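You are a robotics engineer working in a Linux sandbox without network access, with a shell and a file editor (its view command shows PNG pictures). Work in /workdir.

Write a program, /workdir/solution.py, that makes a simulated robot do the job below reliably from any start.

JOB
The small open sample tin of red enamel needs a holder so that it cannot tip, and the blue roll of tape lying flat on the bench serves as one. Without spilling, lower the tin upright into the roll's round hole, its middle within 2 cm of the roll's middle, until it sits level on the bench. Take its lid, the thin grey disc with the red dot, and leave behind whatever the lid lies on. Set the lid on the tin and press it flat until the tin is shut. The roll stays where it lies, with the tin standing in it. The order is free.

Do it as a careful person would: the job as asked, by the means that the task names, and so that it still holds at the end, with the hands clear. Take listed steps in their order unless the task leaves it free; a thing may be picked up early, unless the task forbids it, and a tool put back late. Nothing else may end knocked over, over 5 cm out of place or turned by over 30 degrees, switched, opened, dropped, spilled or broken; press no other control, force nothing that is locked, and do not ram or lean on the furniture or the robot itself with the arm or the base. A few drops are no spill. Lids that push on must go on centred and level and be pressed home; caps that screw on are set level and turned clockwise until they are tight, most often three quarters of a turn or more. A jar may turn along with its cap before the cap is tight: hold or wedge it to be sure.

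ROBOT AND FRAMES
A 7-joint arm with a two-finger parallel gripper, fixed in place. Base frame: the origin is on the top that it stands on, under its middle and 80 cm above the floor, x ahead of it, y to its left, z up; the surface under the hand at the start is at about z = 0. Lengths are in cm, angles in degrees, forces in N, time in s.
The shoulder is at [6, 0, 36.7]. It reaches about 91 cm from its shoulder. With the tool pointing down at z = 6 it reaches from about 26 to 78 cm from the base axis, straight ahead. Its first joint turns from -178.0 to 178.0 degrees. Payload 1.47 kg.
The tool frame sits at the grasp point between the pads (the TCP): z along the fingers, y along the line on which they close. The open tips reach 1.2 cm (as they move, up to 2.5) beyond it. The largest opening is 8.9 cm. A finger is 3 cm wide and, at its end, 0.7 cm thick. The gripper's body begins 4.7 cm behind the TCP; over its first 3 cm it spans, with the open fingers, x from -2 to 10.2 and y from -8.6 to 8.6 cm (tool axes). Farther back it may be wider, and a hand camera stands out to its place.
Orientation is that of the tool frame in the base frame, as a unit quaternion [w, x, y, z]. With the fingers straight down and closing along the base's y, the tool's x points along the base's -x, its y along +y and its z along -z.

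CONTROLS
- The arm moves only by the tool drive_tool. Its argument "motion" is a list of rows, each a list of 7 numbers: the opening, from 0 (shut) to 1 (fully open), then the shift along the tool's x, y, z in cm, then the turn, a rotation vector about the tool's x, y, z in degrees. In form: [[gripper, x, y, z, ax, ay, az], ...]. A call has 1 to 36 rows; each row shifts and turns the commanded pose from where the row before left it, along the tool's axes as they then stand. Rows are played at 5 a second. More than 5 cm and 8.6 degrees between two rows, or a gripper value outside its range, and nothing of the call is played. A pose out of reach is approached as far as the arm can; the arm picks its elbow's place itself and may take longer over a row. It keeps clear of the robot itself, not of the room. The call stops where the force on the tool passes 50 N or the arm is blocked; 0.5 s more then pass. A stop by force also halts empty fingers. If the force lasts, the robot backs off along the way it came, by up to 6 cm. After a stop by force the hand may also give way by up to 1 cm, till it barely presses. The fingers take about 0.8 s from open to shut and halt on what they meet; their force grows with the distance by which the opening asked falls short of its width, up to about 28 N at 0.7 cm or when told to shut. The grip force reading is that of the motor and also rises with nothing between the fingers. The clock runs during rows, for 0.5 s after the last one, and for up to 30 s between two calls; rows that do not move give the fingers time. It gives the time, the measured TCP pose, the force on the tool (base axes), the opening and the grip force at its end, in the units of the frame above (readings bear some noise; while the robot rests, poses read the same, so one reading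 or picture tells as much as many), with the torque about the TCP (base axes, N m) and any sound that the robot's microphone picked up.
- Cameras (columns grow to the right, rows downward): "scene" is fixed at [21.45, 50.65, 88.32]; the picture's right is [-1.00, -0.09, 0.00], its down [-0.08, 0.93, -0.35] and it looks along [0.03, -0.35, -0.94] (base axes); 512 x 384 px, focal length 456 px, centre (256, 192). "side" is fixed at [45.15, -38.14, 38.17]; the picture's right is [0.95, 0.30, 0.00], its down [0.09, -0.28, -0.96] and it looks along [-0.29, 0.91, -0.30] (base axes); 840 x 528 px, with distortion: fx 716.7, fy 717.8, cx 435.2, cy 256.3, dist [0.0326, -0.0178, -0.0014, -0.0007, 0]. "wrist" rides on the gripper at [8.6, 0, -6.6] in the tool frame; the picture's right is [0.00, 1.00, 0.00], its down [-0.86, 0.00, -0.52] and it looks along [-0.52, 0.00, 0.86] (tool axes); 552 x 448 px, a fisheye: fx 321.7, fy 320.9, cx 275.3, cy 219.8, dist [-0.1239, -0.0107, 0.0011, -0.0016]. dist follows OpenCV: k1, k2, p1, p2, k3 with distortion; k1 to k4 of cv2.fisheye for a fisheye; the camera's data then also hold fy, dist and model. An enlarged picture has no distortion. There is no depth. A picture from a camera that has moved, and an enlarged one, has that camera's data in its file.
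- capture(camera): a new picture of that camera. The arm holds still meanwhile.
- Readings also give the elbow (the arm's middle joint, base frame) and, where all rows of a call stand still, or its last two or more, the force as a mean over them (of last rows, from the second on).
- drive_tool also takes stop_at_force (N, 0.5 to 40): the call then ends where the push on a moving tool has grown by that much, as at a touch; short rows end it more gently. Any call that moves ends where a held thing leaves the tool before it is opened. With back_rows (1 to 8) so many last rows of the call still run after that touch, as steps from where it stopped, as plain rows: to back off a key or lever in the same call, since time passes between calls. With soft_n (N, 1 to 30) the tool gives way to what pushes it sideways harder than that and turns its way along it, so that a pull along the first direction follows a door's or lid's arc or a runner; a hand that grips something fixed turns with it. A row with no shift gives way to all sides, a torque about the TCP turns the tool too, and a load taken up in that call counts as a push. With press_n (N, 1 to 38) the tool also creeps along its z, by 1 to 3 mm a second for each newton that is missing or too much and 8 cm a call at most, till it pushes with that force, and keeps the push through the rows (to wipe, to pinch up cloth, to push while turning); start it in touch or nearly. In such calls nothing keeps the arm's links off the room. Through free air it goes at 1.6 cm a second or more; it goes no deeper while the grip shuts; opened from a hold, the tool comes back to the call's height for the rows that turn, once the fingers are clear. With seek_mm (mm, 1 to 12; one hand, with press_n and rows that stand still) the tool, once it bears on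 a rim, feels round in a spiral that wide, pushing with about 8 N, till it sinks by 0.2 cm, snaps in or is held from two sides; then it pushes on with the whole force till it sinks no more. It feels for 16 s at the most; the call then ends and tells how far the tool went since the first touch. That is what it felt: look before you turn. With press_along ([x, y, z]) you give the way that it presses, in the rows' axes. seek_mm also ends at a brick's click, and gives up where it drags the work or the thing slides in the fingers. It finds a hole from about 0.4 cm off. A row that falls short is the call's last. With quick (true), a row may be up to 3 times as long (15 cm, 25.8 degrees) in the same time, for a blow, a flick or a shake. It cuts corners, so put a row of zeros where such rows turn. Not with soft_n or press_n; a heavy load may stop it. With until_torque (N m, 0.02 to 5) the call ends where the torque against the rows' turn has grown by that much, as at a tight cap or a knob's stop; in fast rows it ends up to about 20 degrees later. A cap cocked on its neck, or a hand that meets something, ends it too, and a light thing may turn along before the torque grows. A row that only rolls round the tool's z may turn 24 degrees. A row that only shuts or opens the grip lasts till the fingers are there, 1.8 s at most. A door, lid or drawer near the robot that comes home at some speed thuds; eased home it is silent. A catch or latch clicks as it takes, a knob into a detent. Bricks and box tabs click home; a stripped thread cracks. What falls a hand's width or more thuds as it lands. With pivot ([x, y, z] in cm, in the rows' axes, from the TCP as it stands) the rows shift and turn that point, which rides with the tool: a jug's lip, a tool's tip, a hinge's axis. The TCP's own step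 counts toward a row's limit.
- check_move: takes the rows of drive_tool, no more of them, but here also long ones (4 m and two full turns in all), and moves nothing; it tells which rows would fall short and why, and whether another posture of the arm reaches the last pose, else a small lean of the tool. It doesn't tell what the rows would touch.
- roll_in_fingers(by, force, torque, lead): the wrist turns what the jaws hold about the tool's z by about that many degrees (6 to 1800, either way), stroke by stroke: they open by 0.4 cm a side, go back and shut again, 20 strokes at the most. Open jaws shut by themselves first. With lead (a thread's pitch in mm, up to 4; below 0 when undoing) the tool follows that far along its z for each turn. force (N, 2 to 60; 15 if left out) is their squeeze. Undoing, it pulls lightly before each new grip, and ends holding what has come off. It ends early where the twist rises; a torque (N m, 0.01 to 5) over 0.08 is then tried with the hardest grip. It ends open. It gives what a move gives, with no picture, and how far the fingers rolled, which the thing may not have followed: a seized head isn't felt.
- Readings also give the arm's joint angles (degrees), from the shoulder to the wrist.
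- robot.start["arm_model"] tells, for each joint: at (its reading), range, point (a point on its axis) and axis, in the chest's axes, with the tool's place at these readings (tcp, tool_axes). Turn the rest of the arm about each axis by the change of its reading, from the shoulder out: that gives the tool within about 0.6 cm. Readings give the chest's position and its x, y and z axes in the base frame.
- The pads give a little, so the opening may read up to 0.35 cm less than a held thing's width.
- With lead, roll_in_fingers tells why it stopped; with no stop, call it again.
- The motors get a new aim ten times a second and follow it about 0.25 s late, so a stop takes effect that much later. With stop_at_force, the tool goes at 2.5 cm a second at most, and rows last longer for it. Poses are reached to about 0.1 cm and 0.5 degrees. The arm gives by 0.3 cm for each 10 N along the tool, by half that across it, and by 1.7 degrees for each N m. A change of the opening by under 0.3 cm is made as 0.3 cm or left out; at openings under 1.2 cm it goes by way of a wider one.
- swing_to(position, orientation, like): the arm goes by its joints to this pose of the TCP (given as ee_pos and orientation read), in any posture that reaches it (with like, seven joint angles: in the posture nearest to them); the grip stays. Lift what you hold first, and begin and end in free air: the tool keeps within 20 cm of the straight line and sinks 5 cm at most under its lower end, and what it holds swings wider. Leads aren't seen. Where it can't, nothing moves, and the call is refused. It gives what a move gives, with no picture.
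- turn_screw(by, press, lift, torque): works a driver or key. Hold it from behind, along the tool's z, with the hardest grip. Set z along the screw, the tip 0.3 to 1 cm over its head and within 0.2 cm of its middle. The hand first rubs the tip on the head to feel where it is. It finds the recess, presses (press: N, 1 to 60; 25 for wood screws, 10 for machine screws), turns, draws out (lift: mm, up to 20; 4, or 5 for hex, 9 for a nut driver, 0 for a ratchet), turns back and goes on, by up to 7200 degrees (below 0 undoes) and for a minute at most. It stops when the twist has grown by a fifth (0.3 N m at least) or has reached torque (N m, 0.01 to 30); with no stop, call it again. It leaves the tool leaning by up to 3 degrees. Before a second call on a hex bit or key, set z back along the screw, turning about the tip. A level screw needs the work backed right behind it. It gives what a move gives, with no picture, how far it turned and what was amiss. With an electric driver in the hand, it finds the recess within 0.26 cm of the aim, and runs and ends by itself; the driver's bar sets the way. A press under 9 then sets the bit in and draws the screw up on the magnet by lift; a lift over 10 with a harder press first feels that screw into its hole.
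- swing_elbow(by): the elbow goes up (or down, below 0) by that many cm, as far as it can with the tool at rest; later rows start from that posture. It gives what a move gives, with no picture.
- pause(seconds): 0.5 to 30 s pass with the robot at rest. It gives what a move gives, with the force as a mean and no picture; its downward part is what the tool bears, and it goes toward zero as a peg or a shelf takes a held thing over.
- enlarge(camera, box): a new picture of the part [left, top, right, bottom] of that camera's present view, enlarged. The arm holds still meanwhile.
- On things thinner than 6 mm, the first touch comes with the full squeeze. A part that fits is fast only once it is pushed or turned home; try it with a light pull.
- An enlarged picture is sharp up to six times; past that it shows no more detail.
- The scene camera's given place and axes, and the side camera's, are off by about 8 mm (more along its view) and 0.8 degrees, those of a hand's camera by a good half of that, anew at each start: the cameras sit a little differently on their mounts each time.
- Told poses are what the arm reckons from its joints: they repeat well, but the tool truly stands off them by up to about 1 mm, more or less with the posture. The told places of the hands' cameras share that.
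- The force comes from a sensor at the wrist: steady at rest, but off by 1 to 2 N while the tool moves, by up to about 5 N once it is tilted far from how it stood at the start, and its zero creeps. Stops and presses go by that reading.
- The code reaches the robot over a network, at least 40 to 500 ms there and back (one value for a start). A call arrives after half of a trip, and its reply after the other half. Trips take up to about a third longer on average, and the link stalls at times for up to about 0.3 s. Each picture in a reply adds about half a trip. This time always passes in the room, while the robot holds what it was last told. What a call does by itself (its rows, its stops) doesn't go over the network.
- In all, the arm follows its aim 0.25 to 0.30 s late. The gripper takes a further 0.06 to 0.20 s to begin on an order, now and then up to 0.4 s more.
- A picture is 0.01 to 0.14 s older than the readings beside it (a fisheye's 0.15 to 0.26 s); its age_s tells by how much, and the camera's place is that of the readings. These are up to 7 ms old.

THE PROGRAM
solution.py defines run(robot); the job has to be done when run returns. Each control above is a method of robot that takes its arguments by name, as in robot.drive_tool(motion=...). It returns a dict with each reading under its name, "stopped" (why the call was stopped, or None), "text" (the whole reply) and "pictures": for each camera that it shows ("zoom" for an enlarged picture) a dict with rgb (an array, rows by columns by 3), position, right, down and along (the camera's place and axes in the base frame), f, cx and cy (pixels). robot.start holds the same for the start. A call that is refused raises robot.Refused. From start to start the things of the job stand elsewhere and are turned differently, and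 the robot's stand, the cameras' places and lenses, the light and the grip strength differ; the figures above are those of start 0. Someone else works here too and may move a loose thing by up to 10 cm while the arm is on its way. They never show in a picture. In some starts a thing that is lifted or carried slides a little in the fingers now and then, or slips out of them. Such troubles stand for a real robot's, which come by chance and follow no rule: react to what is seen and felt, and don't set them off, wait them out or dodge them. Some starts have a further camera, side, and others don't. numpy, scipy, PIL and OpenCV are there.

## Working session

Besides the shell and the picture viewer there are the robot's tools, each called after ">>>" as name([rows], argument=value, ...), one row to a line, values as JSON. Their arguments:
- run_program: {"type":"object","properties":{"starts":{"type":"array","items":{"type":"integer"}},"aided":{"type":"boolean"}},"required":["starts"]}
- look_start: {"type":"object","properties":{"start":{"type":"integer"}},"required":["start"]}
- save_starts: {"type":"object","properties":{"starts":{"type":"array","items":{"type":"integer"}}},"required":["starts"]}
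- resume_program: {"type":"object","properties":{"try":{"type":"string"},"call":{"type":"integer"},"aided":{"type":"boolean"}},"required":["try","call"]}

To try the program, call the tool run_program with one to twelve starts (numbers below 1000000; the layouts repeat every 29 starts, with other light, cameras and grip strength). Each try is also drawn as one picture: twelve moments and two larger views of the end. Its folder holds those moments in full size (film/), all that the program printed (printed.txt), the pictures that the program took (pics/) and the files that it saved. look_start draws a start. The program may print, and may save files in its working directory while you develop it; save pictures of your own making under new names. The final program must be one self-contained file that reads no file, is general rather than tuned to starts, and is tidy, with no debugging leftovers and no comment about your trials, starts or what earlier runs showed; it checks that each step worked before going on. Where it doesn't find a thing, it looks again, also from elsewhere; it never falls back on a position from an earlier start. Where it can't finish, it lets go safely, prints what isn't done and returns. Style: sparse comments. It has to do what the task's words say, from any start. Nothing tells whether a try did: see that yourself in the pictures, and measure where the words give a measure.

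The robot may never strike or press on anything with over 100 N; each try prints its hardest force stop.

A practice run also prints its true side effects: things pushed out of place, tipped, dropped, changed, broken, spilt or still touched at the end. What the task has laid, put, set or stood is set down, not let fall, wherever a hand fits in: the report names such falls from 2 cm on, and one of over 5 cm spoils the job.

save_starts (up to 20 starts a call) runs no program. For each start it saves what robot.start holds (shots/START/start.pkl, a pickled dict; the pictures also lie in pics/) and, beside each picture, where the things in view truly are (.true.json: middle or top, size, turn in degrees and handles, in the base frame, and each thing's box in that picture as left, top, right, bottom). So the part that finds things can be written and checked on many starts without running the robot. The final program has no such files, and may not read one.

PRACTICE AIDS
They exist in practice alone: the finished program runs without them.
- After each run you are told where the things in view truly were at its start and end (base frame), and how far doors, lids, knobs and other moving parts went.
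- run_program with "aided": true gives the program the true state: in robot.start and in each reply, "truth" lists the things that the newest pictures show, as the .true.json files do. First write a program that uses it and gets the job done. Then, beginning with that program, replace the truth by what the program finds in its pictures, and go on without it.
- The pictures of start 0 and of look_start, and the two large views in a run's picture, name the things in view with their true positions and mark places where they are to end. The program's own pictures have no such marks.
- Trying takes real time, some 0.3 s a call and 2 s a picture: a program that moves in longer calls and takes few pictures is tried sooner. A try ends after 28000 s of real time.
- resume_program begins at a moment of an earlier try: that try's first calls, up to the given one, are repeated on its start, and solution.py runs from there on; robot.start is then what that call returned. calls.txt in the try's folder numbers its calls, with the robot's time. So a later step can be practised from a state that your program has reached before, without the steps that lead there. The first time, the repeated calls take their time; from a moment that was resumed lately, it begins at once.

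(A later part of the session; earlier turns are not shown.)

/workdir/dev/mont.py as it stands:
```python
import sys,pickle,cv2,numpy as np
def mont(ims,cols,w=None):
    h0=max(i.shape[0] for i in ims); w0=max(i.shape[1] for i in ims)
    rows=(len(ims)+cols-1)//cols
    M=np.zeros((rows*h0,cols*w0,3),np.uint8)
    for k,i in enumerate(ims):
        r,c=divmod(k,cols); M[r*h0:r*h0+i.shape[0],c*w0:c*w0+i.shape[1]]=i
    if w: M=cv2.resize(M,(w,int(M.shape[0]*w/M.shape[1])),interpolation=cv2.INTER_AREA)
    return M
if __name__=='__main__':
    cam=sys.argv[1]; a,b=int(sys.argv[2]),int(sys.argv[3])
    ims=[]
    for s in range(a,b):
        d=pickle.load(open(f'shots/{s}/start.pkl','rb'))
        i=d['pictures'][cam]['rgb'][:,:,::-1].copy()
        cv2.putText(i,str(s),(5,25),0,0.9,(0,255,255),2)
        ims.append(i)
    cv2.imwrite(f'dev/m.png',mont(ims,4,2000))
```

```bash
cd /workdir; cat > dev/lib0.py <<'E'
import pickle, time
import cv2
import numpy as np
from scipy.spatial.transform import Rotation as Rot

def pose_of(r):
    w, x, y, z = r["orientation"]
    return np.array(r["ee_pos"], float), Rot.from_quat([x, y, z, w]).as_matrix()

def frame(heading, tilt=0.0):
    """Tool axes: x (camera side) points to heading; fingers lean that way by tilt."""
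    return (Rot.from_euler("z", heading, degrees=True) * Rot.from_euler("y", -tilt, degrees=True)).as_matrix() @ np.diag([1., -1, -1])

def rows_between(p0, R0, p1, R1, grip, step=4.0, turn=8.0):
    w = Rot.from_matrix(R0.T @ R1).as_rotvec()
    n = int(max(1, np.ceil(np.linalg.norm(p1 - p0) / step), np.ceil(np.degrees(np.linalg.norm(w)) / turn)))
    return [[grip, *((R0 @ Rot.from_rotvec(w * k / n).as_matrix()).T @ (p1 - p0) / n), *np.degrees(w / n)] for k in range(n)]

class Arm:
    def __init__(s, robot):
        s.robot = robot; s.last = robot.start; s.grip = 1.0; s.log = []
        s.p, s.R = pose_of(s.last)
    def note(s, r, tag):
        if "ee_pos" in r: s.last = r
        print(tag, {k: r.get(k) for k in ("t", "ee_pos", "orientation", "force", "wrist_torque", "gripper_width", "grip_force", "joint angles", "stopped")}, list(r.get("pictures", {})))
        s.log.append((tag, r)); return r
    def drive(s, rows, tag="drive", **kw):
        return s.note(s.robot.drive_tool(motion=[[float(v) for v in r] for r in rows], **kw), tag)
    def go(s, p, R=None, step=4.0, turn=8.0, tag="go", **kw):
        p0, R0 = pose_of(s.last)
        R = R0 if R is None else R
        rows = rows_between(p0, R0, np.array(p, float), R, s.grip, step, turn)
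        for i in range(0, len(rows), 36):
            r = s.drive(rows[i:i + 36], tag + f" ->{np.round(p,2)}", **kw)
            if r["stopped"]: break
        return r
    def swing(s, p, R, like=None):
        x, y, z, w = Rot.from_matrix(R).as_quat()
        kw = {} if like is None else {"like": [float(v) for v in like]}
        return s.note(s.robot.swing_to(position=[float(v) for v in p], orientation=[w, x, y, z], **kw), "swing")
    def hand(s, g, n=1):
        s.grip = g
        return s.drive([[g, 0, 0, 0, 0, 0, 0]] * n, f"hand {g}")
    def cap(s, cam, tag="cap"):
        return s.note(s.robot.capture(camera=cam), tag)
    def zoom(s, cam, box, tag="zoom"):
        return s.note(s.robot.enlarge(camera=cam, box=[int(v) for v in box]), tag)
    def save(s, name="log.pkl"):
        pickle.dump(s.log, open(name, "wb"))

def project(pic, P):
    d = np.atleast_2d(P) - pic["position"]
    c = d @ np.array([pic["right"], pic["down"], pic["along"]]).T
    fy = pic.get("fy", pic["f"])
    if pic.get("model") == "fisheye":
        r = np.hypot(c[:, 0], c[:, 1]); t = np.arctan2(r, c[:, 2]); k = pic["dist"]
        td = t * (1 + k[0]*t**2 + k[1]*t**4 + k[2]*t**6 + k[3]*t**8)
        x, y = c[:, 0] * td / r, c[:, 1] * td / r
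    else:
        x, y = c[:, 0] / c[:, 2], c[:, 1] / c[:, 2]
    return np.c_[pic["cx"] + pic["f"] * x, pic["cy"] + fy * y]

def box_on(pic, P, size):
    u, v = project(pic, P)[0]
    h = pic["f"] * size / np.linalg.norm(np.array(P) - pic["position"])
    H, W = pic["rgb"].shape[:2]
    return [max(0, u - h), max(0, v - h), min(W, u + h), min(H, v + h)]
E
cat > dev/e1.py <<'E'

def run(robot):
    a = Arm(robot)
    print(robot.start.get("truth"))
    tin = np.array([38.7, 17.7, 7.1]); lid = np.array([22.6, 48.1, 6.6]); roll = np.array([42.6, 35.8, 2.5])
    try:
        hd = np.degrees(np.arctan2(lid[1], lid[0] - 6))
        r = a.go(lid + [0, 0, 20], frame(hd))
        print(r["text"]); print(r.keys())
        for name, P, sz in (("lid", lid, 5), ("roll", roll, 7), ("tin", tin, 5)):
            hd = np.degrees(np.arctan2(P[1], P[0] - 6))
            a.go([P[0], P[1], 20], frame(hd))
            r = a.cap("wrist")
            z = a.zoom("wrist", box_on(r["pictures"]["wrist"], P, sz))
            print(z["text"], {k: (v if k != "rgb" else v.shape) for k, v in z["pictures"]["zoom"].items()})
            a.go([P[0], P[1], 11], frame(hd))
            r = a.cap("wrist")
            a.zoom("wrist", box_on(r["pictures"]["wrist"], P, sz))
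            a.go([P[0], P[1], 20], frame(hd))
        r = a.cap("side")
        a.zoom("side", box_on(r["pictures"]["side"], lid - [0, 0, 2], 6))
        a.zoom("side", box_on(r["pictures"]["side"], tin - [0, 0, 3], 6))
        a.zoom("side", box_on(r["pictures"]["side"], roll, 7))
        a.go([40, 15, 14], frame(110))
        for g in (1.0, 0.8, 0.4, 0.0):
            a.hand(g)
            a.zoom("side", box_on(r["pictures"]["side"], [40, 15, 16], 9))
            a.cap("wrist")
    finally:
        a.save()
E
cat dev/lib0.py dev/e1.py > solution.py
```

```text
(no output)
```

>>> run_program(starts=[0], aided=true)

```text
start 0: the program ran to its end; ended at 32 s after 39 calls; force stops 0; side effects: none; picture: runs/003_start0/film.png
truly, at the start (base frame, cm): small enamel tin middle [38.7, 17.7, 3.6], turned 118.0 degrees; paint bench middle [28.3, -14.1, -40.0], turned 135.0 degrees; lid middle [22.6, 48.1, 6.4], turned 135.0 degrees; dial middle [22.6, 48.1, 4.8], turned to 0.0 degrees (shut 0.0, open 355.0); kitchen timer middle [22.6, 48.1, 1.7], turned 135.0 degrees; bare batten middle [-8.6, 47.9, 0.9], turned -137.0 degrees; pencilled batten middle [-14.3, 55.0, 0.9], turned -133.0 degrees
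truly, at the end (base frame, cm): small enamel tin middle [38.7, 17.7, 3.6], turned 118.0 degrees; paint bench middle [28.3, -14.1, -40.0], turned 135.0 degrees; masking tape middle [42.6, 35.8, 1.3], turned 135.0 degrees; spray cup middle [34.5, -12.3, 6.0], turned 135.0 degrees; lid middle [22.6, 48.1, 6.4], turned 135.0 degrees; dial middle [22.6, 48.1, 4.8], turned to 0.0 degrees (shut 0.0, open 355.0); kitchen timer middle [22.6, 48.1, 1.7], turned 135.0 degrees
truly, parts that move: dial turns from 0 (shut) to 355 (open) degrees: 0 at the start, 0 to 0 on the way, 0 at the end
force': [-0.1, 0.1, -0.2], 'wrist_torque': [-0.01, -0.01, 0.0], 'gripper_width': 8.87, 'grip_force': 0.1, 'joint angles': [52.7, 4.3, -28.2, 149.0, 4.8, 27.6, -89.9], 'stopped': None} []
zoom {'t': None, 'ee_pos': None, 'orientation': None, 'force': None, 'wrist_torque': None, 'gripper_width': None, 'grip_force': None, 'joint angles': None, 'stopped': None} ['zoom']
cap {'t': None, 'ee_pos': None, 'orientation': None, 'force': None, 'wrist_torque': None, 'gripper_width': None, 'grip_force': None, 'joint angles': None, 'stopped': None} ['wrist']
hand 0.8 {'t': 26.9, 'ee_pos': [39.97, 15.06, 13.94], 'orientation': [-0.003, 0.572, 0.82, -0.001], 'force': [-0.1, 0.0, -0.3], 'wrist_torque': [0.0, -0.01, 0.0], 'gripper_width': 7.07, 'grip_force': 0.0, 'joint angles': [52.7, 4.3, -28.2, 149.0, 4.8, 27.6, -89.9], 'stopped': None} []
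zoom {'t': None, 'ee_pos': None, 'orientation': None, 'force': None, 'wrist_torque': None, 'gripper_width': None, 'grip_force': None, 'joint angles': None, 'stopped': None} ['zoom']
cap {'t': None, 'ee_pos': None, 'orientation': None, 'force': None, 'wrist_torque': None, 'gripper_width': None, 'grip_force': None, 'joint angles': None, 'stopped': None} ['wrist']
hand 0.4 {'t': 28.8, 'ee_pos': [39.97, 15.06, 13.93], 'orientation': [-0.003, 0.572, 0.82, -0.001], 'force': [-0.1, 0.0, -0.2], 'wrist_torque': [-0.01, 0.0, 0.0], 'gripper_width': 3.6, 'grip_force': 0.1, 'joint angles': [52.7, 4.3, -28.2, 149.0, 4.8, 27.6, -89.9], 'stopped': None} []
zoom {'t': None, 'ee_pos': None, 'orientation': None, 'force': None, 'wrist_torque': None, 'gripper_width': None, 'grip_force': None, 'joint angles': None, 'stopped': None} ['zoom']
cap {'t': None, 'ee_pos': None, 'orientation': None, 'force': None, 'wrist_torque': None, 'gripper_width': None, 'grip_force': None, 'joint angles': None, 'stopped': None} ['wrist']
hand 0.0 {'t': 30.9, 'ee_pos': [39.97, 15.06, 13.93], 'orientation': [-0.003, 0.572, 0.82, -0.001], 'force': [-0.1, -0.1, 0.0], 'wrist_torque': [0.0, -0.01, 0.0], 'gripper_width': 0.0, 'grip_force': 22.6, 'joint angles': [52.6, 4.3, -28.2, 149.0, 4.8, 27.6, -89.9], 'stopped': None} []
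zoom {'t': None, 'ee_pos': None, 'orientation': None, 'force': None, 'wrist_torque': None, 'gripper_width': None, 'grip_force': None, 'joint angles': None, 'stopped': None} ['zoom']
cap {'t': None, 'ee_pos': None, 'orientation': None, 'force': None, 'wrist_torque': None, 'gripper_width': None, 'grip_force': None, 'joint angles': None, 'stopped': None} ['wrist']
```

```bash
cd /workdir; ls -R runs/003_start0 | head -80; cut -c1-420 runs/003_start0/printed.txt | head -60; cat runs/003_start0/calls.txt | head -20
```

```text
runs/003_start0:
calls.txt
film
film.png
log.pkl
pics
printed.txt
solution.py

runs/003_start0/film:
00_0s.png
01_5s.png
02_5s.png
03_10s.png
04_10s.png
05_16s.png
06_16s.png
07_24s.png
08_24s.png
09_29s.png
10_29s.png
11_32s.png

runs/003_start0/pics:
000_scene.json
000_scene.png
000_side.json
000_side.png
000_wrist.json
000_wrist.png
003_wrist.json
003_wrist.png
004_zoom.json
004_zoom.png
007_wrist.json
007_wrist.png
008_zoom.json
008_zoom.png
012_wrist.json
012_wrist.png
013_zoom.json
013_zoom.png
015_wrist.json
015_wrist.png
016_zoom.json
016_zoom.png
020_wrist.json
020_wrist.png
021_zoom.json
021_zoom.png
023_wrist.json
023_wrist.png
024_zoom.json
024_zoom.png
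026_side.json
026_side.png
027_zoom.json
027_zoom.png
028_zoom.json
028_zoom.png
029_zoom.json
029_zoom.png
033_zoom.json
033_zoom.png
034_wrist.json
034_wrist.png
036_zoom.json
036_zoom.png
037_wrist.json
037_wrist.png
039_zoom.json
039_zoom.png
040_wrist.json
040_wrist.png
043_zoom.json
043_zoom.png
044_wrist.json
044_wrist.png
[{'name': 'small enamel tin', 'centre': [38.7, 17.7, 3.6], 'size': [7.2, 7.2, 7.1], 'yaw': 118.0, 'tilt': 0, 'foot_top_z': [0.0, 7.2]}, {'name': 'paint bench', 'centre': [28.3, -14.1, -40.0], 'size': [200.0, 110.0, 80.0], 'yaw': 135.0, 'tilt': 0, 'foot_top_z': [-80.0, 0.0]}, {'name': 'lid', 'centre': [22.6, 48.1, 6.4], 'size': [7.1, 7.1, 0.4], 'yaw': 135.0, 'tilt': 0, 'foot_top_z': [6.2, 6.6]}, {'name': 'dial', 'cent
go ->[22.6 48.1 26.6] {'t': 3.5, 'ee_pos': [22.67, 48.18, 26.59], 'orientation': [-0.001, 0.816, 0.578, -0.002], 'force': [-0.1, 0.1, -0.3], 'wrist_torque': [-0.01, 0.0, 0.0], 'gripper_width': 8.87, 'grip_force': 0.0, 'joint angles': [72.7, 11.2, -1.9, 113.5, 0.7, 55.4, -0.3], 'stopped': None} []
t: 3.5
ee_pos: [22.67, 48.18, 26.59]
orientation: [-0.001, 0.816, 0.578, -0.002]
force: [-0.1, 0.1, -0.3]
wrist_torque: [-0.01, 0.0, 0.0]
gripper_width: 8.87
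grip_force: 0.0
joint angles: [72.7, 11.2, -1.9, 113.5, 0.7, 55.4, -0.3]
elbow: [9.4, 10.31, 64.41]
joints allow a turn about the tool's z of: [180.0, -180.0]
chest position: [-0.0, -0.02, 36.69]
chest axes: [[1.0, 0.0, 0.0], [0.0, 1.0, 0.0], [0.0, 0.0, 1.0]]
dict_keys(['stopped', 'text', 't', 'ee_pos', 'orientation', 'force', 'wrist_torque', 'gripper_width', 'grip_force', 'joint angles', 'elbow', "joints allow a turn about the tool's z of", 'chest position', 'chest axes', 'truth', 'pictures'])
go ->[22.6 48.1 20. ] {'t': 4.8, 'ee_pos': [22.54, 48.01, 20.0], 'orientation': [0.001, 0.813, 0.583, 0.004], 'force': [0.0, 0.3, -0.1], 'wrist_torque': [-0.04, 0.0, 0.01], 'gripper_width': 8.87, 'grip_force': 0.0, 'joint angles': [75.7, 16.5, -4.8, 118.5, 1.5, 44.8, -1.3], 'stopped': None} []
cap {'t': None, 'ee_pos': None, 'orientation': None, 'force': None, 'wrist_torque': None, 'gripper_width': None, 'grip_force': None, 'joint angles': None, 'stopped': None} ['wrist']
zoom {'t': None, 'ee_pos': None, 'orientation': None, 'force': None, 'wrist_torque': None, 'gripper_width': None, 'grip_force': None, 'joint angles': None, 'stopped': None} ['zoom']
3.42 times; it has an f, cx and cy of its own {'position': array([25.23, 56.21, 26.69]), 'right': array([ 0.9476, -0.3194,  0.0051]), 'down': array([-0.2769, -0.8131,  0.5121]), 'along': array([-0.1595, -0.4866, -0.859 ]), 'f': 1100.4, 'cx': 278.9, 'cy': 446.1, 'age_s': 0.205, 'rgb': (552, 552, 3)}
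go ->[22.6 48.1 11. ] {'t': 6.7, 'ee_pos': [22.63, 48.17, 11.09], 'orientation': [0.001, 0.815, 0.579, -0.002], 'force': [-0.2, 0.3, 0.0], 'wrist_torque': [-0.03, -0.03, 0.0], 'gripper_width': 8.87, 'grip_force': 0.0, 'joint angles': [74.2, 27.7, -3.2, 119.2, 2.7, 33.4, -1.8], 'stopped': None} []
cap {'t': None, 'ee_pos': None, 'orientation': None, 'force': None, 'wrist_torque': None, 'gripper_width': None, 'grip_force': None, 'joint angles': None, 'stopped': None} ['wrist']
zoom {'t': None, 'ee_pos': None, 'orientation': None, 'force': None, 'wrist_torque': None, 'gripper_width': None, 'grip_force': None, 'joint angles': None, 'stopped': None} ['zoom']
go ->[22.6 48.1 20. ] {'t': 8.5, 'ee_pos': [22.58, 47.94, 19.94], 'orientation': [0.0, 0.815, 0.58, 0.001], 'force': [-0.3, 0.0, 0.0], 'wrist_torque': [0.0, -0.03, 0.0], 'gripper_width': 8.87, 'grip_force': 0.0, 'joint angles': [73.8, 16.6, -3.0, 118.3, 1.1, 45.1, -0.7], 'stopped': None} []
go ->[42.6 35.8 20. ] {'t': 10.5, 'ee_pos': [42.64, 35.92, 19.89], 'orientation': [-0.002, 0.924, 0.382, -0.004], 'force': [-0.5, 0.3, -0.3], 'wrist_torque': [-0.04, -0.07, 0.01], 'gripper_width': 8.87, 'grip_force': 0.0, 'joint angles': [59.0, 18.4, -15.5, 116.6, 7.3, 46.2, -5.7], 'stopped': None} []
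cap {'t': None, 'ee_pos': None, 'orientation': None, 'force': None, 'wrist_torque': None, 'gripper_width': None, 'grip_force': None, 'joint angles': None, 'stopped': None} ['wrist']
zoom {'t': None, 'ee_pos': None, 'orientation': None, 'force': None, 'wrist_torque': None, 'gripper_width': None, 'grip_force': None, 'joint angles': None, 'stopped': None} ['zoom']
2.68 times; it has an f, cx and cy of its own {'position': array([48.79, 42.06, 26.53]), 'right': array([ 0.7062, -0.708 , -0.0056]), 'down': array([-0.6025, -0.6051,  0.5203]), 'along': array([-0.3718, -0.3641, -0.854 ]), 'f': 861.1, 'cx': 270.0, 'cy': 477.9, 'age_s': 0.215, 'rgb': (552, 552, 3)}
go ->[42.6 35.8 11. ] {'t': 12.4, 'ee_pos': [42.74, 35.87, 11.02], 'orientation': [0.002, 0.928, 0.373, 0.002], 'force': [0.0, 0.0, 0.0], 'wrist_torque': [-0.02, 0.0, 0.01], 'gripper_width': 8.87, 'grip_force': 0.1, 'joint angles': [57.0, 28.8, -12.7, 118.6, 10.4, 33.4, -6.6], 'stopped': None} []
cap {'t': None, 'ee_pos': None, 'orientation': None, 'force': None, 'wrist_torque': None, 'gripper_width': None, 'grip_force': None, 'joint angles': None, 'stopped': None} ['wrist']
zoom {'t': None, 'ee_pos': None, 'orientation': None, 'force': None, 'wrist_torque': None, 'gripper_width': None, 'grip_force': None, 'joint angles': None, 'stopped': None} ['zoom']
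go ->[42.6 35.8 20. ] {'t': 14.3, 'ee_pos': [42.51, 35.74, 20.03], 'orientation': [0.0, 0.926, 0.378, 0.001], 'force': [0.0, 0.2, -0.4], 'wrist_torque': [-0.03, -0.01, 0.0], 'gripper_width': 8.87, 'grip_force': 0.0, 'joint angles': [58.0, 17.5, -14.3, 117.5, 6.0, 45.6, -4.2], 'stopped': None} []
go ->[38.7 17.7 20. ] {'t': 16.0, 'ee_pos': [38.7, 17.65, 19.96], 'orientation': [-0.004, 0.969, 0.247, 0.002], 'force': [0.0, 0.0, -0.1], 'wrist_torque': [-0.03, 0.01, 0.02], 'gripper_width': 8.87, 'grip_force': 0.0, 'joint angles': [49.6, -7.0, -21.6, 147.7, -3.5, 38.5, 2.2], 'stopped': None} []
cap {'t': None, 'ee_pos': None, 'orientation': None, 'force': None, 'wrist_torque': None, 'gripper_width': None, 'grip_force': None, 'joint angles': None, 'stopped': None} ['wrist']
zoom {'t': None, 'ee_pos': None, 'orientation': None, 'force': None, 'wrist_torque': None, 'gripper_width': None, 'grip_force': None, 'joint angles': None, 'stopped': None} ['zoom']
3.33 times; it has an f, cx and cy of its own {'position': array([46.24, 21.81, 26.68]), 'right': array([ 0.481 , -0.8767, -0.0053]), 'down': array([-0.7514, -0.4153,  0.5127]), 'along': array([-0.4516, -0.2426, -0.8586]), 'f': 1071.5, 'cx': 275.1, 'cy': 429.2, 'age_s': 0.206, 'rgb': (552, 552, 3)}
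go ->[38.7 17.7 11. ] {'t': 17.9, 'ee_pos': [38.76, 17.63, 10.97], 'orientation': [0.003, 0.97, 0.244, -0.004], 'force': [-0.1, -0.1, 0.0], 'wrist_torque': [0.02, -0.01, 0.0], 'gripper_width': 8.87, 'grip_force': 0.0, 'joint angles': [54.2, 10.5, -24.0, 148.8, 10.9, 22.4, -7.8], 'stopped': None} []
cap {'t': None, 'ee_pos': None, 'orientation': None, 'force': None, 'wrist_torque': None, 'gripper_width': None, 'grip_force': None, 'joint angles': None, 'stopped': None} ['wrist']
zoom {'t': None, 'ee_pos': None, 'orientation': None, 'force': None, 'wrist_torque': None, 'gripper_width': None, 'grip_force': None, 'joint angles': None, 'stopped': None} ['zoom']
go ->[38.7 17.7 20. ] {'t': 19.9, 'ee_pos': [38.63, 17.73, 20.06], 'orientation': [0.001, 0.969, 0.245, 0.003], 'force': [0.3, -0.2, 0.4], 'wrist_torque': [0.02, 0.03, -0.01], 'gripper_width': 8.87, 'grip_force': 0.0, 'joint angles': [54.9, -7.5, -26.6, 147.6, -5.6, 38.9, 4.3], 'stopped': None} []
cap {'t': None, 'ee_pos': None, 'orientation': None, 'force': None, 'wrist_torque': None, 'gripper_width': None, 'grip_force': None, 'joint angles': None, 'stopped': None} ['side']
zoom {'t': None, 'ee_pos': None, 'orientation': None, 'force': None, 'wrist_torque': None, 'gripper_width': None, 'grip_force': None, 'joint angles': None, 'stopped': None} ['zoom']
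zoom {'t': None, 'ee_pos': None, 'orientation': None, 'force': None, 'wrist_torque': None, 'gripper_width': None, 'grip_force': None, 'joint angles': None, 'stopped': None} ['zoom']
zoom {'t': None, 'ee_pos': None, 'orientation': None, 'force': None, 'wrist_torque': None, 'gripper_width': None, 'grip_force': None, 'joint angles': None, 'stopped': None} ['zoom']
go ->[40 15 14] {'t': 24.0, 'ee_pos': [39.98, 15.06, 13.95], 'orientation': [-0.004, 0.572, 0.82, -0.001], 'force': [0.0, 0.0, -0.4], 'wrist_torque': [-0.02, 0.0, 0.0], 'gripper_width': 8.87, 'grip_force': 0.0, 'joint angles': [52.6, 4.3, -28.2, 149.0, 5.0, 27.6, -90.2], 'stopped': None} []
hand 1.0 {'t': 24.9, 'ee_pos': [39.97, 15.06, 13.94], 'orientation': [-0.003, 0.572, 0.82, -0.001], 'force': [-0.1, 0.1, -0.2], 'wrist_torque': [-0.01, -0.01, 0.0], 'gripper_width': 8.87, 'grip_force': 0.1, 'joint angles': [52.7, 4.3, -28.2, 149.0, 4.8, 27.6, -89.9], 'stopped': None} []
zoom {'t': None, 'ee_pos': None, 'orientation': None, 'force': None, 'wrist_torque': None, 'gripper_width': None, 'grip_force': None, 'joint angles': None, 'stopped': None} ['zoom']
cap {'t': None, 'ee_pos': None, 'orientation': None, 'force': None, 'wrist_torque': None, 'gripper_width': None, 'grip_force': None, 'joint angles': None, 'stopped': None} ['wrist']
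hand 0.8 {'t': 26.9, 'ee_pos': [39.97, 15.06, 13.94], 'orientation': [-0.003, 0.572, 0.82, -0.001], 'force': [-0.1, 0.0, -0.3], 'wrist_torque': [0.0, -0.01, 0.0], 'gripper_width': 7.07, 'grip_force': 0.0, 'joint angles': [52.7, 4.3, -28.2, 149.0, 4.8, 27.6, -89.9], 'stopped': None} []
zoom {'t': None, 'ee_pos': None, 'orientation': None, 'force': None, 'wrist_torque': None, 'gripper_width': None, 'grip_force': None, 'joint angles': None, 'stopped': None} ['zoom']
cap {'t': None, 'ee_pos': None, 'orientation': None, 'force': None, 'wrist_torque': None, 'gripper_width': None, 'grip_force': None, 'joint angles': None, 'stopped': None} ['wrist']
hand 0.4 {'t': 28.8, 'ee_pos': [39.97, 15.06, 13.93], 'orientation': [-0.003, 0.572, 0.82, -0.001], 'force': [-0.1, 0.0, -0.2], 'wrist_torque': [-0.01, 0.0, 0.0], 'gripper_width': 3.6, 'grip_force': 0.1, 'joint angles': [52.7, 4.3, -28.2, 149.0, 4.8, 27.6, -89.9], 'stopped': None} []
zoom {'t': None, 'ee_pos': None, 'orientation': None, 'force': None, 'wrist_torque': None, 'gripper_width': None, 'grip_force': None, 'joint angles': None, 'stopped': None} ['zoom']
cap {'t': None, 'ee_pos': None, 'orientation': None, 'force': None, 'wrist_torque': None, 'gripper_width': None, 'grip_force': None, 'joint angles': None, 'stopped': None} ['wrist']
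hand 0.0 {'t': 30.9, 'ee_pos': [39.97, 15.06, 13.93], 'orientation': [-0.003, 0.572, 0.82, -0.001], 'force': [-0.1, -0.1, 0.0], 'wrist_torque': [0.0, -0.01, 0.0], 'gripper_width': 0.0, 'grip_force': 22.6, 'joint angles': [52.6, 4.3, -28.2, 149.0, 4.8, 27.6, -89.9], 'stopped': None} []
zoom {'t': None, 'ee_pos': None, 'orientation': None, 'force': None, 'wrist_torque': None, 'gripper_width': None, 'grip_force': None, 'joint angles': None, 'stopped': None} ['zoom']
cap {'t': None, 'ee_pos': None, 'orientation': None, 'force': None, 'wrist_torque': None, 'gripper_width': None, 'grip_force': None, 'joint angles': None, 'stopped': None} ['wrist']
1 3.5 s drive_tool
2 4.8 s drive_tool
3 4.9 s capture
4 5.2 s enlarge
5 6.7 s drive_tool
6 6.8 s capture
7 7.1 s enlarge
8 8.5 s drive_tool
9 10.5 s drive_tool
10 10.7 s capture
11 11.0 s enlarge
12 12.4 s drive_tool
13 12.6 s capture
14 12.9 s enlarge
15 14.3 s drive_tool
16 16.0 s drive_tool
17 16.2 s capture
18 16.5 s enlarge
19 17.9 s drive_tool
20 18.2 s capture
```

```bash
cd /workdir; cat > dev/mp.py <<'E'
import sys,cv2,os
sys.path.insert(0,'/workdir/dev')
from mont import mont
cols=int(sys.argv[1]); ims=[]
for f in sys.argv[2:]:
    i=cv2.imread(f); cv2.putText(i,os.path.basename(f)[:-4],(5,18),0,0.55,(0,255,255),1); ims.append(i)
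M=mont(ims,cols)
if M.shape[1]>2000: M=cv2.resize(M,(2000,int(M.shape[0]*2000/M.shape[1])),interpolation=cv2.INTER_AREA)
cv2.imwrite('/workdir/dev/m.png',M)
E
cd runs/003_start0/pics; python3 /workdir/dev/mp.py 3 004_zoom.png 013_zoom.png 021_zoom.png 008_zoom.png 016_zoom.png 024_zoom.png; cp /workdir/dev/m.png /workdir/dev/m1.png;  python3 /workdir/dev/mp.py 3 027_zoom.png 028_zoom.png 029_zoom.png 033_zoom.png 036_zoom.png 043_zoom.png
```

```text
(no output)
```

View /workdir/dev/m1.png

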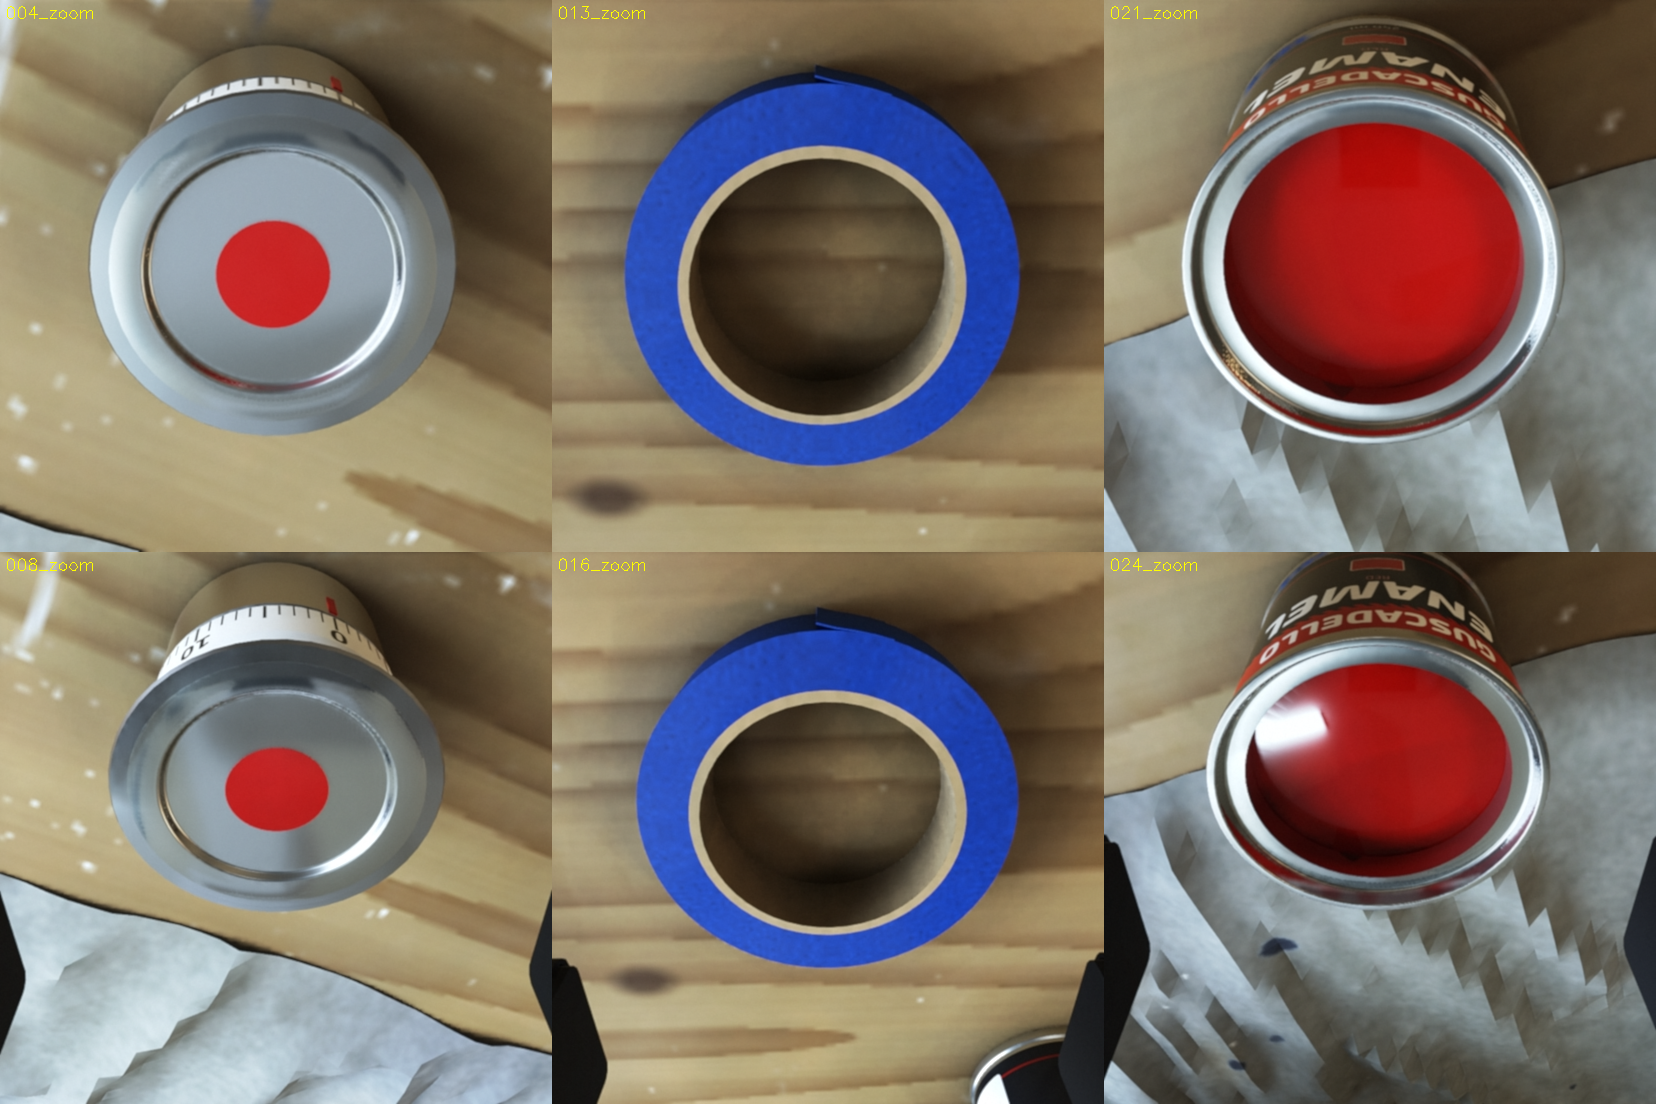

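View /workdir/dev/m.png

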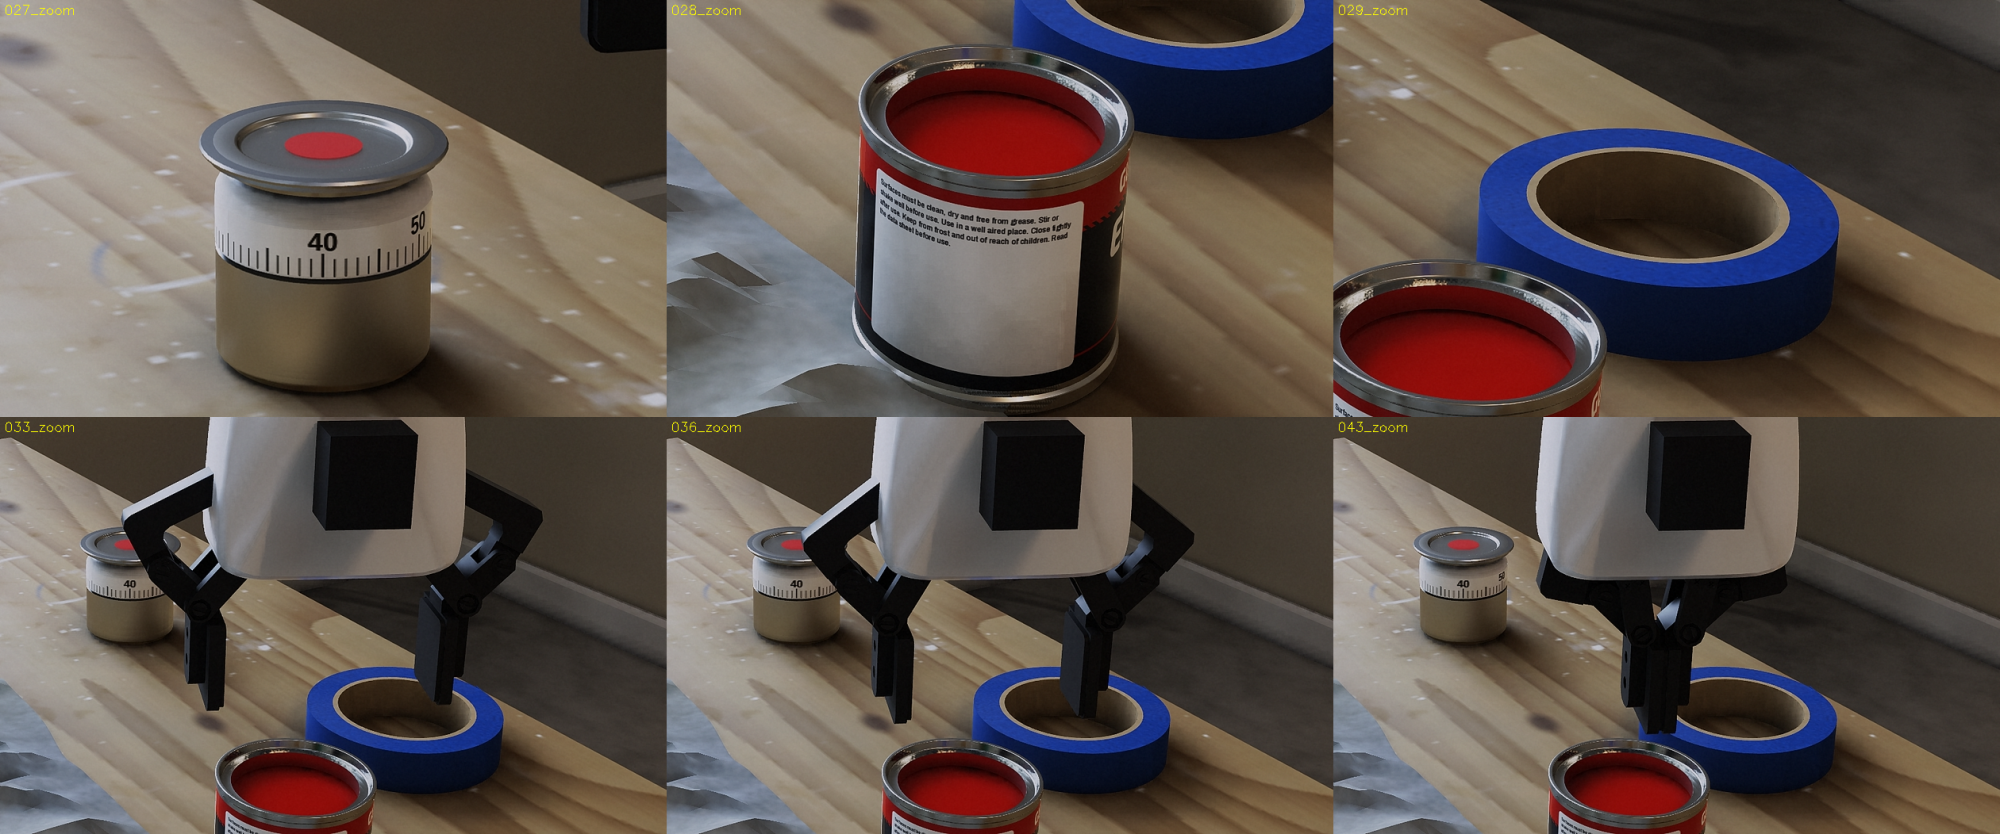

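```bash
cd /workdir; python3 - <<'E'
s=open('dev/lib0.py').read()
s=s.replace('''        print(tag, {k: r.get(k) for k in ("t", "ee_pos", "orientation", "force", "wrist_torque", "gripper_width", "grip_force", "joint angles", "stopped")}, list(r.get("pictures", {})))
''','''        if "ee_pos" in r:
            extra = {k: v for k, v in r.items() if k not in KNOWN}
            print(tag, *[r.get(k) for k in ("t", "ee_pos", "orientation", "force", "gripper_width", "grip_force", "joint angles", "stopped")], extra or "")
''').replace('class Arm:','''KNOWN = ['stopped', 'text', 't', 'ee_pos', 'orientation', 'force', 'wrist_torque', 'gripper_width', 'grip_force', 'joint angles', 'elbow', "joints allow a turn about the tool's z of", 'chest position', 'chest axes', 'truth', 'pictures']
class Arm:''')
s+='''
def wrist_pic(a):
    p, R = pose_of(a.last)
    return dict(position=p + R @ [8.6, 0, -6.6], right=R @ [0, 1, 0], down=R @ [-.856, 0, -.517], along=R @ [-.517, 0, .856], f=321.7, fy=320.9, cx=275.3, cy=219.8, dist=[-0.1239, -0.0107, 0.0011, -0.0016], model="fisheye", rgb=np.zeros((448, 552, 3)))
def wz(a, P, sz, tag):
    z = a.zoom("wrist", box_on(wrist_pic(a), P, sz), tag)
    z["pose"] = pose_of(a.last)
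    return z
'''
open('dev/lib0.py','w').write(s)
E
cat > dev/e2.py <<'E'

def run(robot):
    a = Arm(robot)
    tin = np.array([38.7, 17.7, 7.1]); lid = np.array([22.6, 48.1, 6.6]); roll = np.array([42.6, 35.8, 2.5])
    try:
        for name, P, sz in (("lid", lid, 5), ("roll", roll, 7), ("tin", tin, 5)):
            hd = np.degrees(np.arctan2(P[1], P[0] - 6))
            a.go([P[0], P[1], 24], frame(hd))
            for yaw, z, tilt, dx, dy in ((0, 24, 0, 0, 0), (-90, 13, 0, 0, 0), (0, 13, 0, 0, 0), (90, 13, 0, 0, 0), (0, 13, 0, -7, 0), (0, 13, 30, 0, 0), (0, 18, 0, -3, 6), (0, 18, 0, -3, -6)):
                F = frame(hd + yaw)
                a.go(np.array([P[0], P[1], z]) + F @ [dx, dy, 0], frame(hd + yaw, tilt))
                a.hand(1.0)
                wz(a, P, sz, "view " + name)
            a.go([P[0], P[1], 24], frame(hd))
        a.go([50, 20, 20], frame(25))
        a.go([50, 20, 6], frame(25))
        for i in range(6): a.drive([[1, 0.03, 0, 0, 0, 0, 0]], "x+.03")
        for i in range(6): a.drive([[1, -0.03, 0, 0, 0, 0, 0]], "x-.03")
        for i in range(6): a.drive([[1, 0, 0.03, 0, 0, 0, 0]], "y+.03")
        for i in range(6): a.drive([[1, 0, -0.03, 0, 0, 0, 0]], "y-.03")
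        for i in range(4): a.drive([[1, 0, 0, 0.05, 0, 0, 0]], "z+.05")
        for tilt in (0, 15, 35):
            for g in (1.0, 0.9, 0.8, 0.0):
                a.go([50, 20, 4.5], frame(25, tilt)); a.hand(g, 2)
                r = a.go([50, 20, 0.5], step=0.15, stop_at_force=3, tag=f"touch {tilt} {g}")
                print(r["text"].split("\n")[0:1], r["stopped"])
                a.note(robot.pause(seconds=0.5), "pause")
        a.go([50, 20, 15], frame(25))
    finally:
        a.save()
E
cat dev/lib0.py dev/e2.py > solution.py
```

```text
(no output)
```

>>> run_program(starts=[0], aided=true)

```text
start 0: the program ran to its end; ended at 221 s after 157 calls; force stops 0; side effects: none; picture: runs/004_start0/film.png
truly, at the start (base frame, cm): small enamel tin middle [38.7, 17.7, 3.6], turned 118.0 degrees; paint bench middle [28.3, -14.1, -40.0], turned 135.0 degrees; lid middle [22.6, 48.1, 6.4], turned 135.0 degrees; dial middle [22.6, 48.1, 4.8], turned to 0.0 degrees (shut 0.0, open 355.0); kitchen timer middle [22.6, 48.1, 1.7], turned 135.0 degrees; bare batten middle [-8.6, 47.9, 0.9], turned -137.0 degrees; pencilled batten middle [-14.3, 55.0, 0.9], turned -133.0 degrees
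truly, at the end (base frame, cm): small enamel tin middle [38.7, 17.7, 3.6], turned 118.0 degrees; paint bench middle [28.3, -14.1, -40.0], turned 135.0 degrees; masking tape middle [42.6, 35.8, 1.3], turned 135.0 degrees; spray cup middle [34.5, -12.3, 6.0], turned 135.0 degrees; lid middle [22.6, 48.1, 6.4], turned 135.0 degrees; dial middle [22.6, 48.1, 4.8], turned to 0.0 degrees (shut 0.0, open 355.0); kitchen timer middle [22.6, 48.1, 1.7], turned 135.0 degrees; water bottle cap middle [47.6, -22.2, 0.6], turned 135.0 degrees
truly, parts that move: dial turns from 0 (shut) to 355 (open) degrees: 0 at the start, 0 to 0 on the way, 0 at the end
2.3, 10.2, -41.8, -16.5] None {'mean force': [0.25, -0.31, 0.88]}
go ->[50.  20.   4.5] 208.1 [49.91, 20.04, 4.47] [-0.064, 0.931, 0.203, 0.297] [0.5, -0.6, -0.2] 7.99 0.1 [11.4, 43.2, 15.4, 143.4, 11.4, -41.9, -16.2] None 
hand 0.8 209.6 [49.92, 20.03, 4.47] [-0.064, 0.931, 0.204, 0.297] [0.4, -0.6, -0.2] 7.07 0.0 [11.4, 43.2, 15.4, 143.4, 11.3, -41.9, -16.2] None {'mean force': [0.35, -0.54, -0.17]}
touch 35 0.8 ->[50.  20.   0.5] 212.0 [49.99, 20.04, 3.64] [-0.063, 0.931, 0.204, 0.297] [0.6, -0.3, 1.1] 7.07 0.0 [11.6, 45.0, 15.0, 142.4, 11.0, -42.5, -16.3] stopped in row 9: the force on the tool changed by as much as was asked; the commanded pose now lies on the row's line, as far along as the tool got {'stopped in row 9': "the force on the tool changed by as much as was asked; the commanded pose now lies on the row's line, as far along as the tool got"}
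['t: 212.0'] stopped in row 9: the force on the tool changed by as much as was asked; the commanded pose now lies on the row's line, as far along as the tool got
pause 213.2 [49.97, 20.04, 3.63] [-0.063, 0.931, 0.204, 0.297] [0.7, -0.1, 1.2] 7.07 0.0 [11.5, 45.0, 15.0, 142.4, 11.0, -42.5, -16.3] None {'mean force': [0.64, -0.22, 1.08]}
go ->[50.  20.   4.5] 214.1 [49.99, 20.0, 4.43] [-0.065, 0.932, 0.208, 0.291] [-0.1, -0.1, 0.0] 7.07 0.1 [11.0, 42.7, 15.3, 143.3, 10.6, -40.5, -16.4] None 
hand 0.0 215.8 [49.99, 20.02, 4.46] [-0.065, 0.931, 0.208, 0.292] [0.2, -0.3, -0.1] 0.0 17.3 [11.0, 42.7, 15.3, 143.3, 10.6, -40.5, -16.3] None {'mean force': [0.33, -0.29, -0.18]}
touch 35 0.0 ->[50.  20.   0.5] 218.3 [50.03, 20.01, 3.53] [-0.065, 0.932, 0.208, 0.291] [0.3, -0.6, 0.2] 0.0 17.1 [11.1, 44.7, 15.0, 142.3, 10.2, -41.4, -16.4] stopped in row 9: the force on the tool changed by as much as was asked; the commanded pose now lies on the row's line, as far along as the tool got {'stopped in row 9': "the force on the tool changed by as much as was asked; the commanded pose now lies on the row's line, as far along as the tool got"}
['t: 218.3'] stopped in row 9: the force on the tool changed by as much as was asked; the commanded pose now lies on the row's line, as far along as the tool got
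pause 219.5 [50.02, 20.01, 3.52] [-0.065, 0.932, 0.208, 0.291] [0.5, -0.5, 0.2] 0.0 17.6 [11.1, 44.7, 15.0, 142.3, 10.2, -41.4, -16.4] None {'mean force': [0.42, -0.52, 0.25]}
go ->[50 20 15] 221.3 [49.93, 19.98, 14.99] [-0.001, 0.976, 0.216, 0.003] [-0.3, 0.0, 0.0] 0.0 17.7 [44.5, 19.5, -20.1, 125.7, 11.2, 36.0, -8.4] None
```

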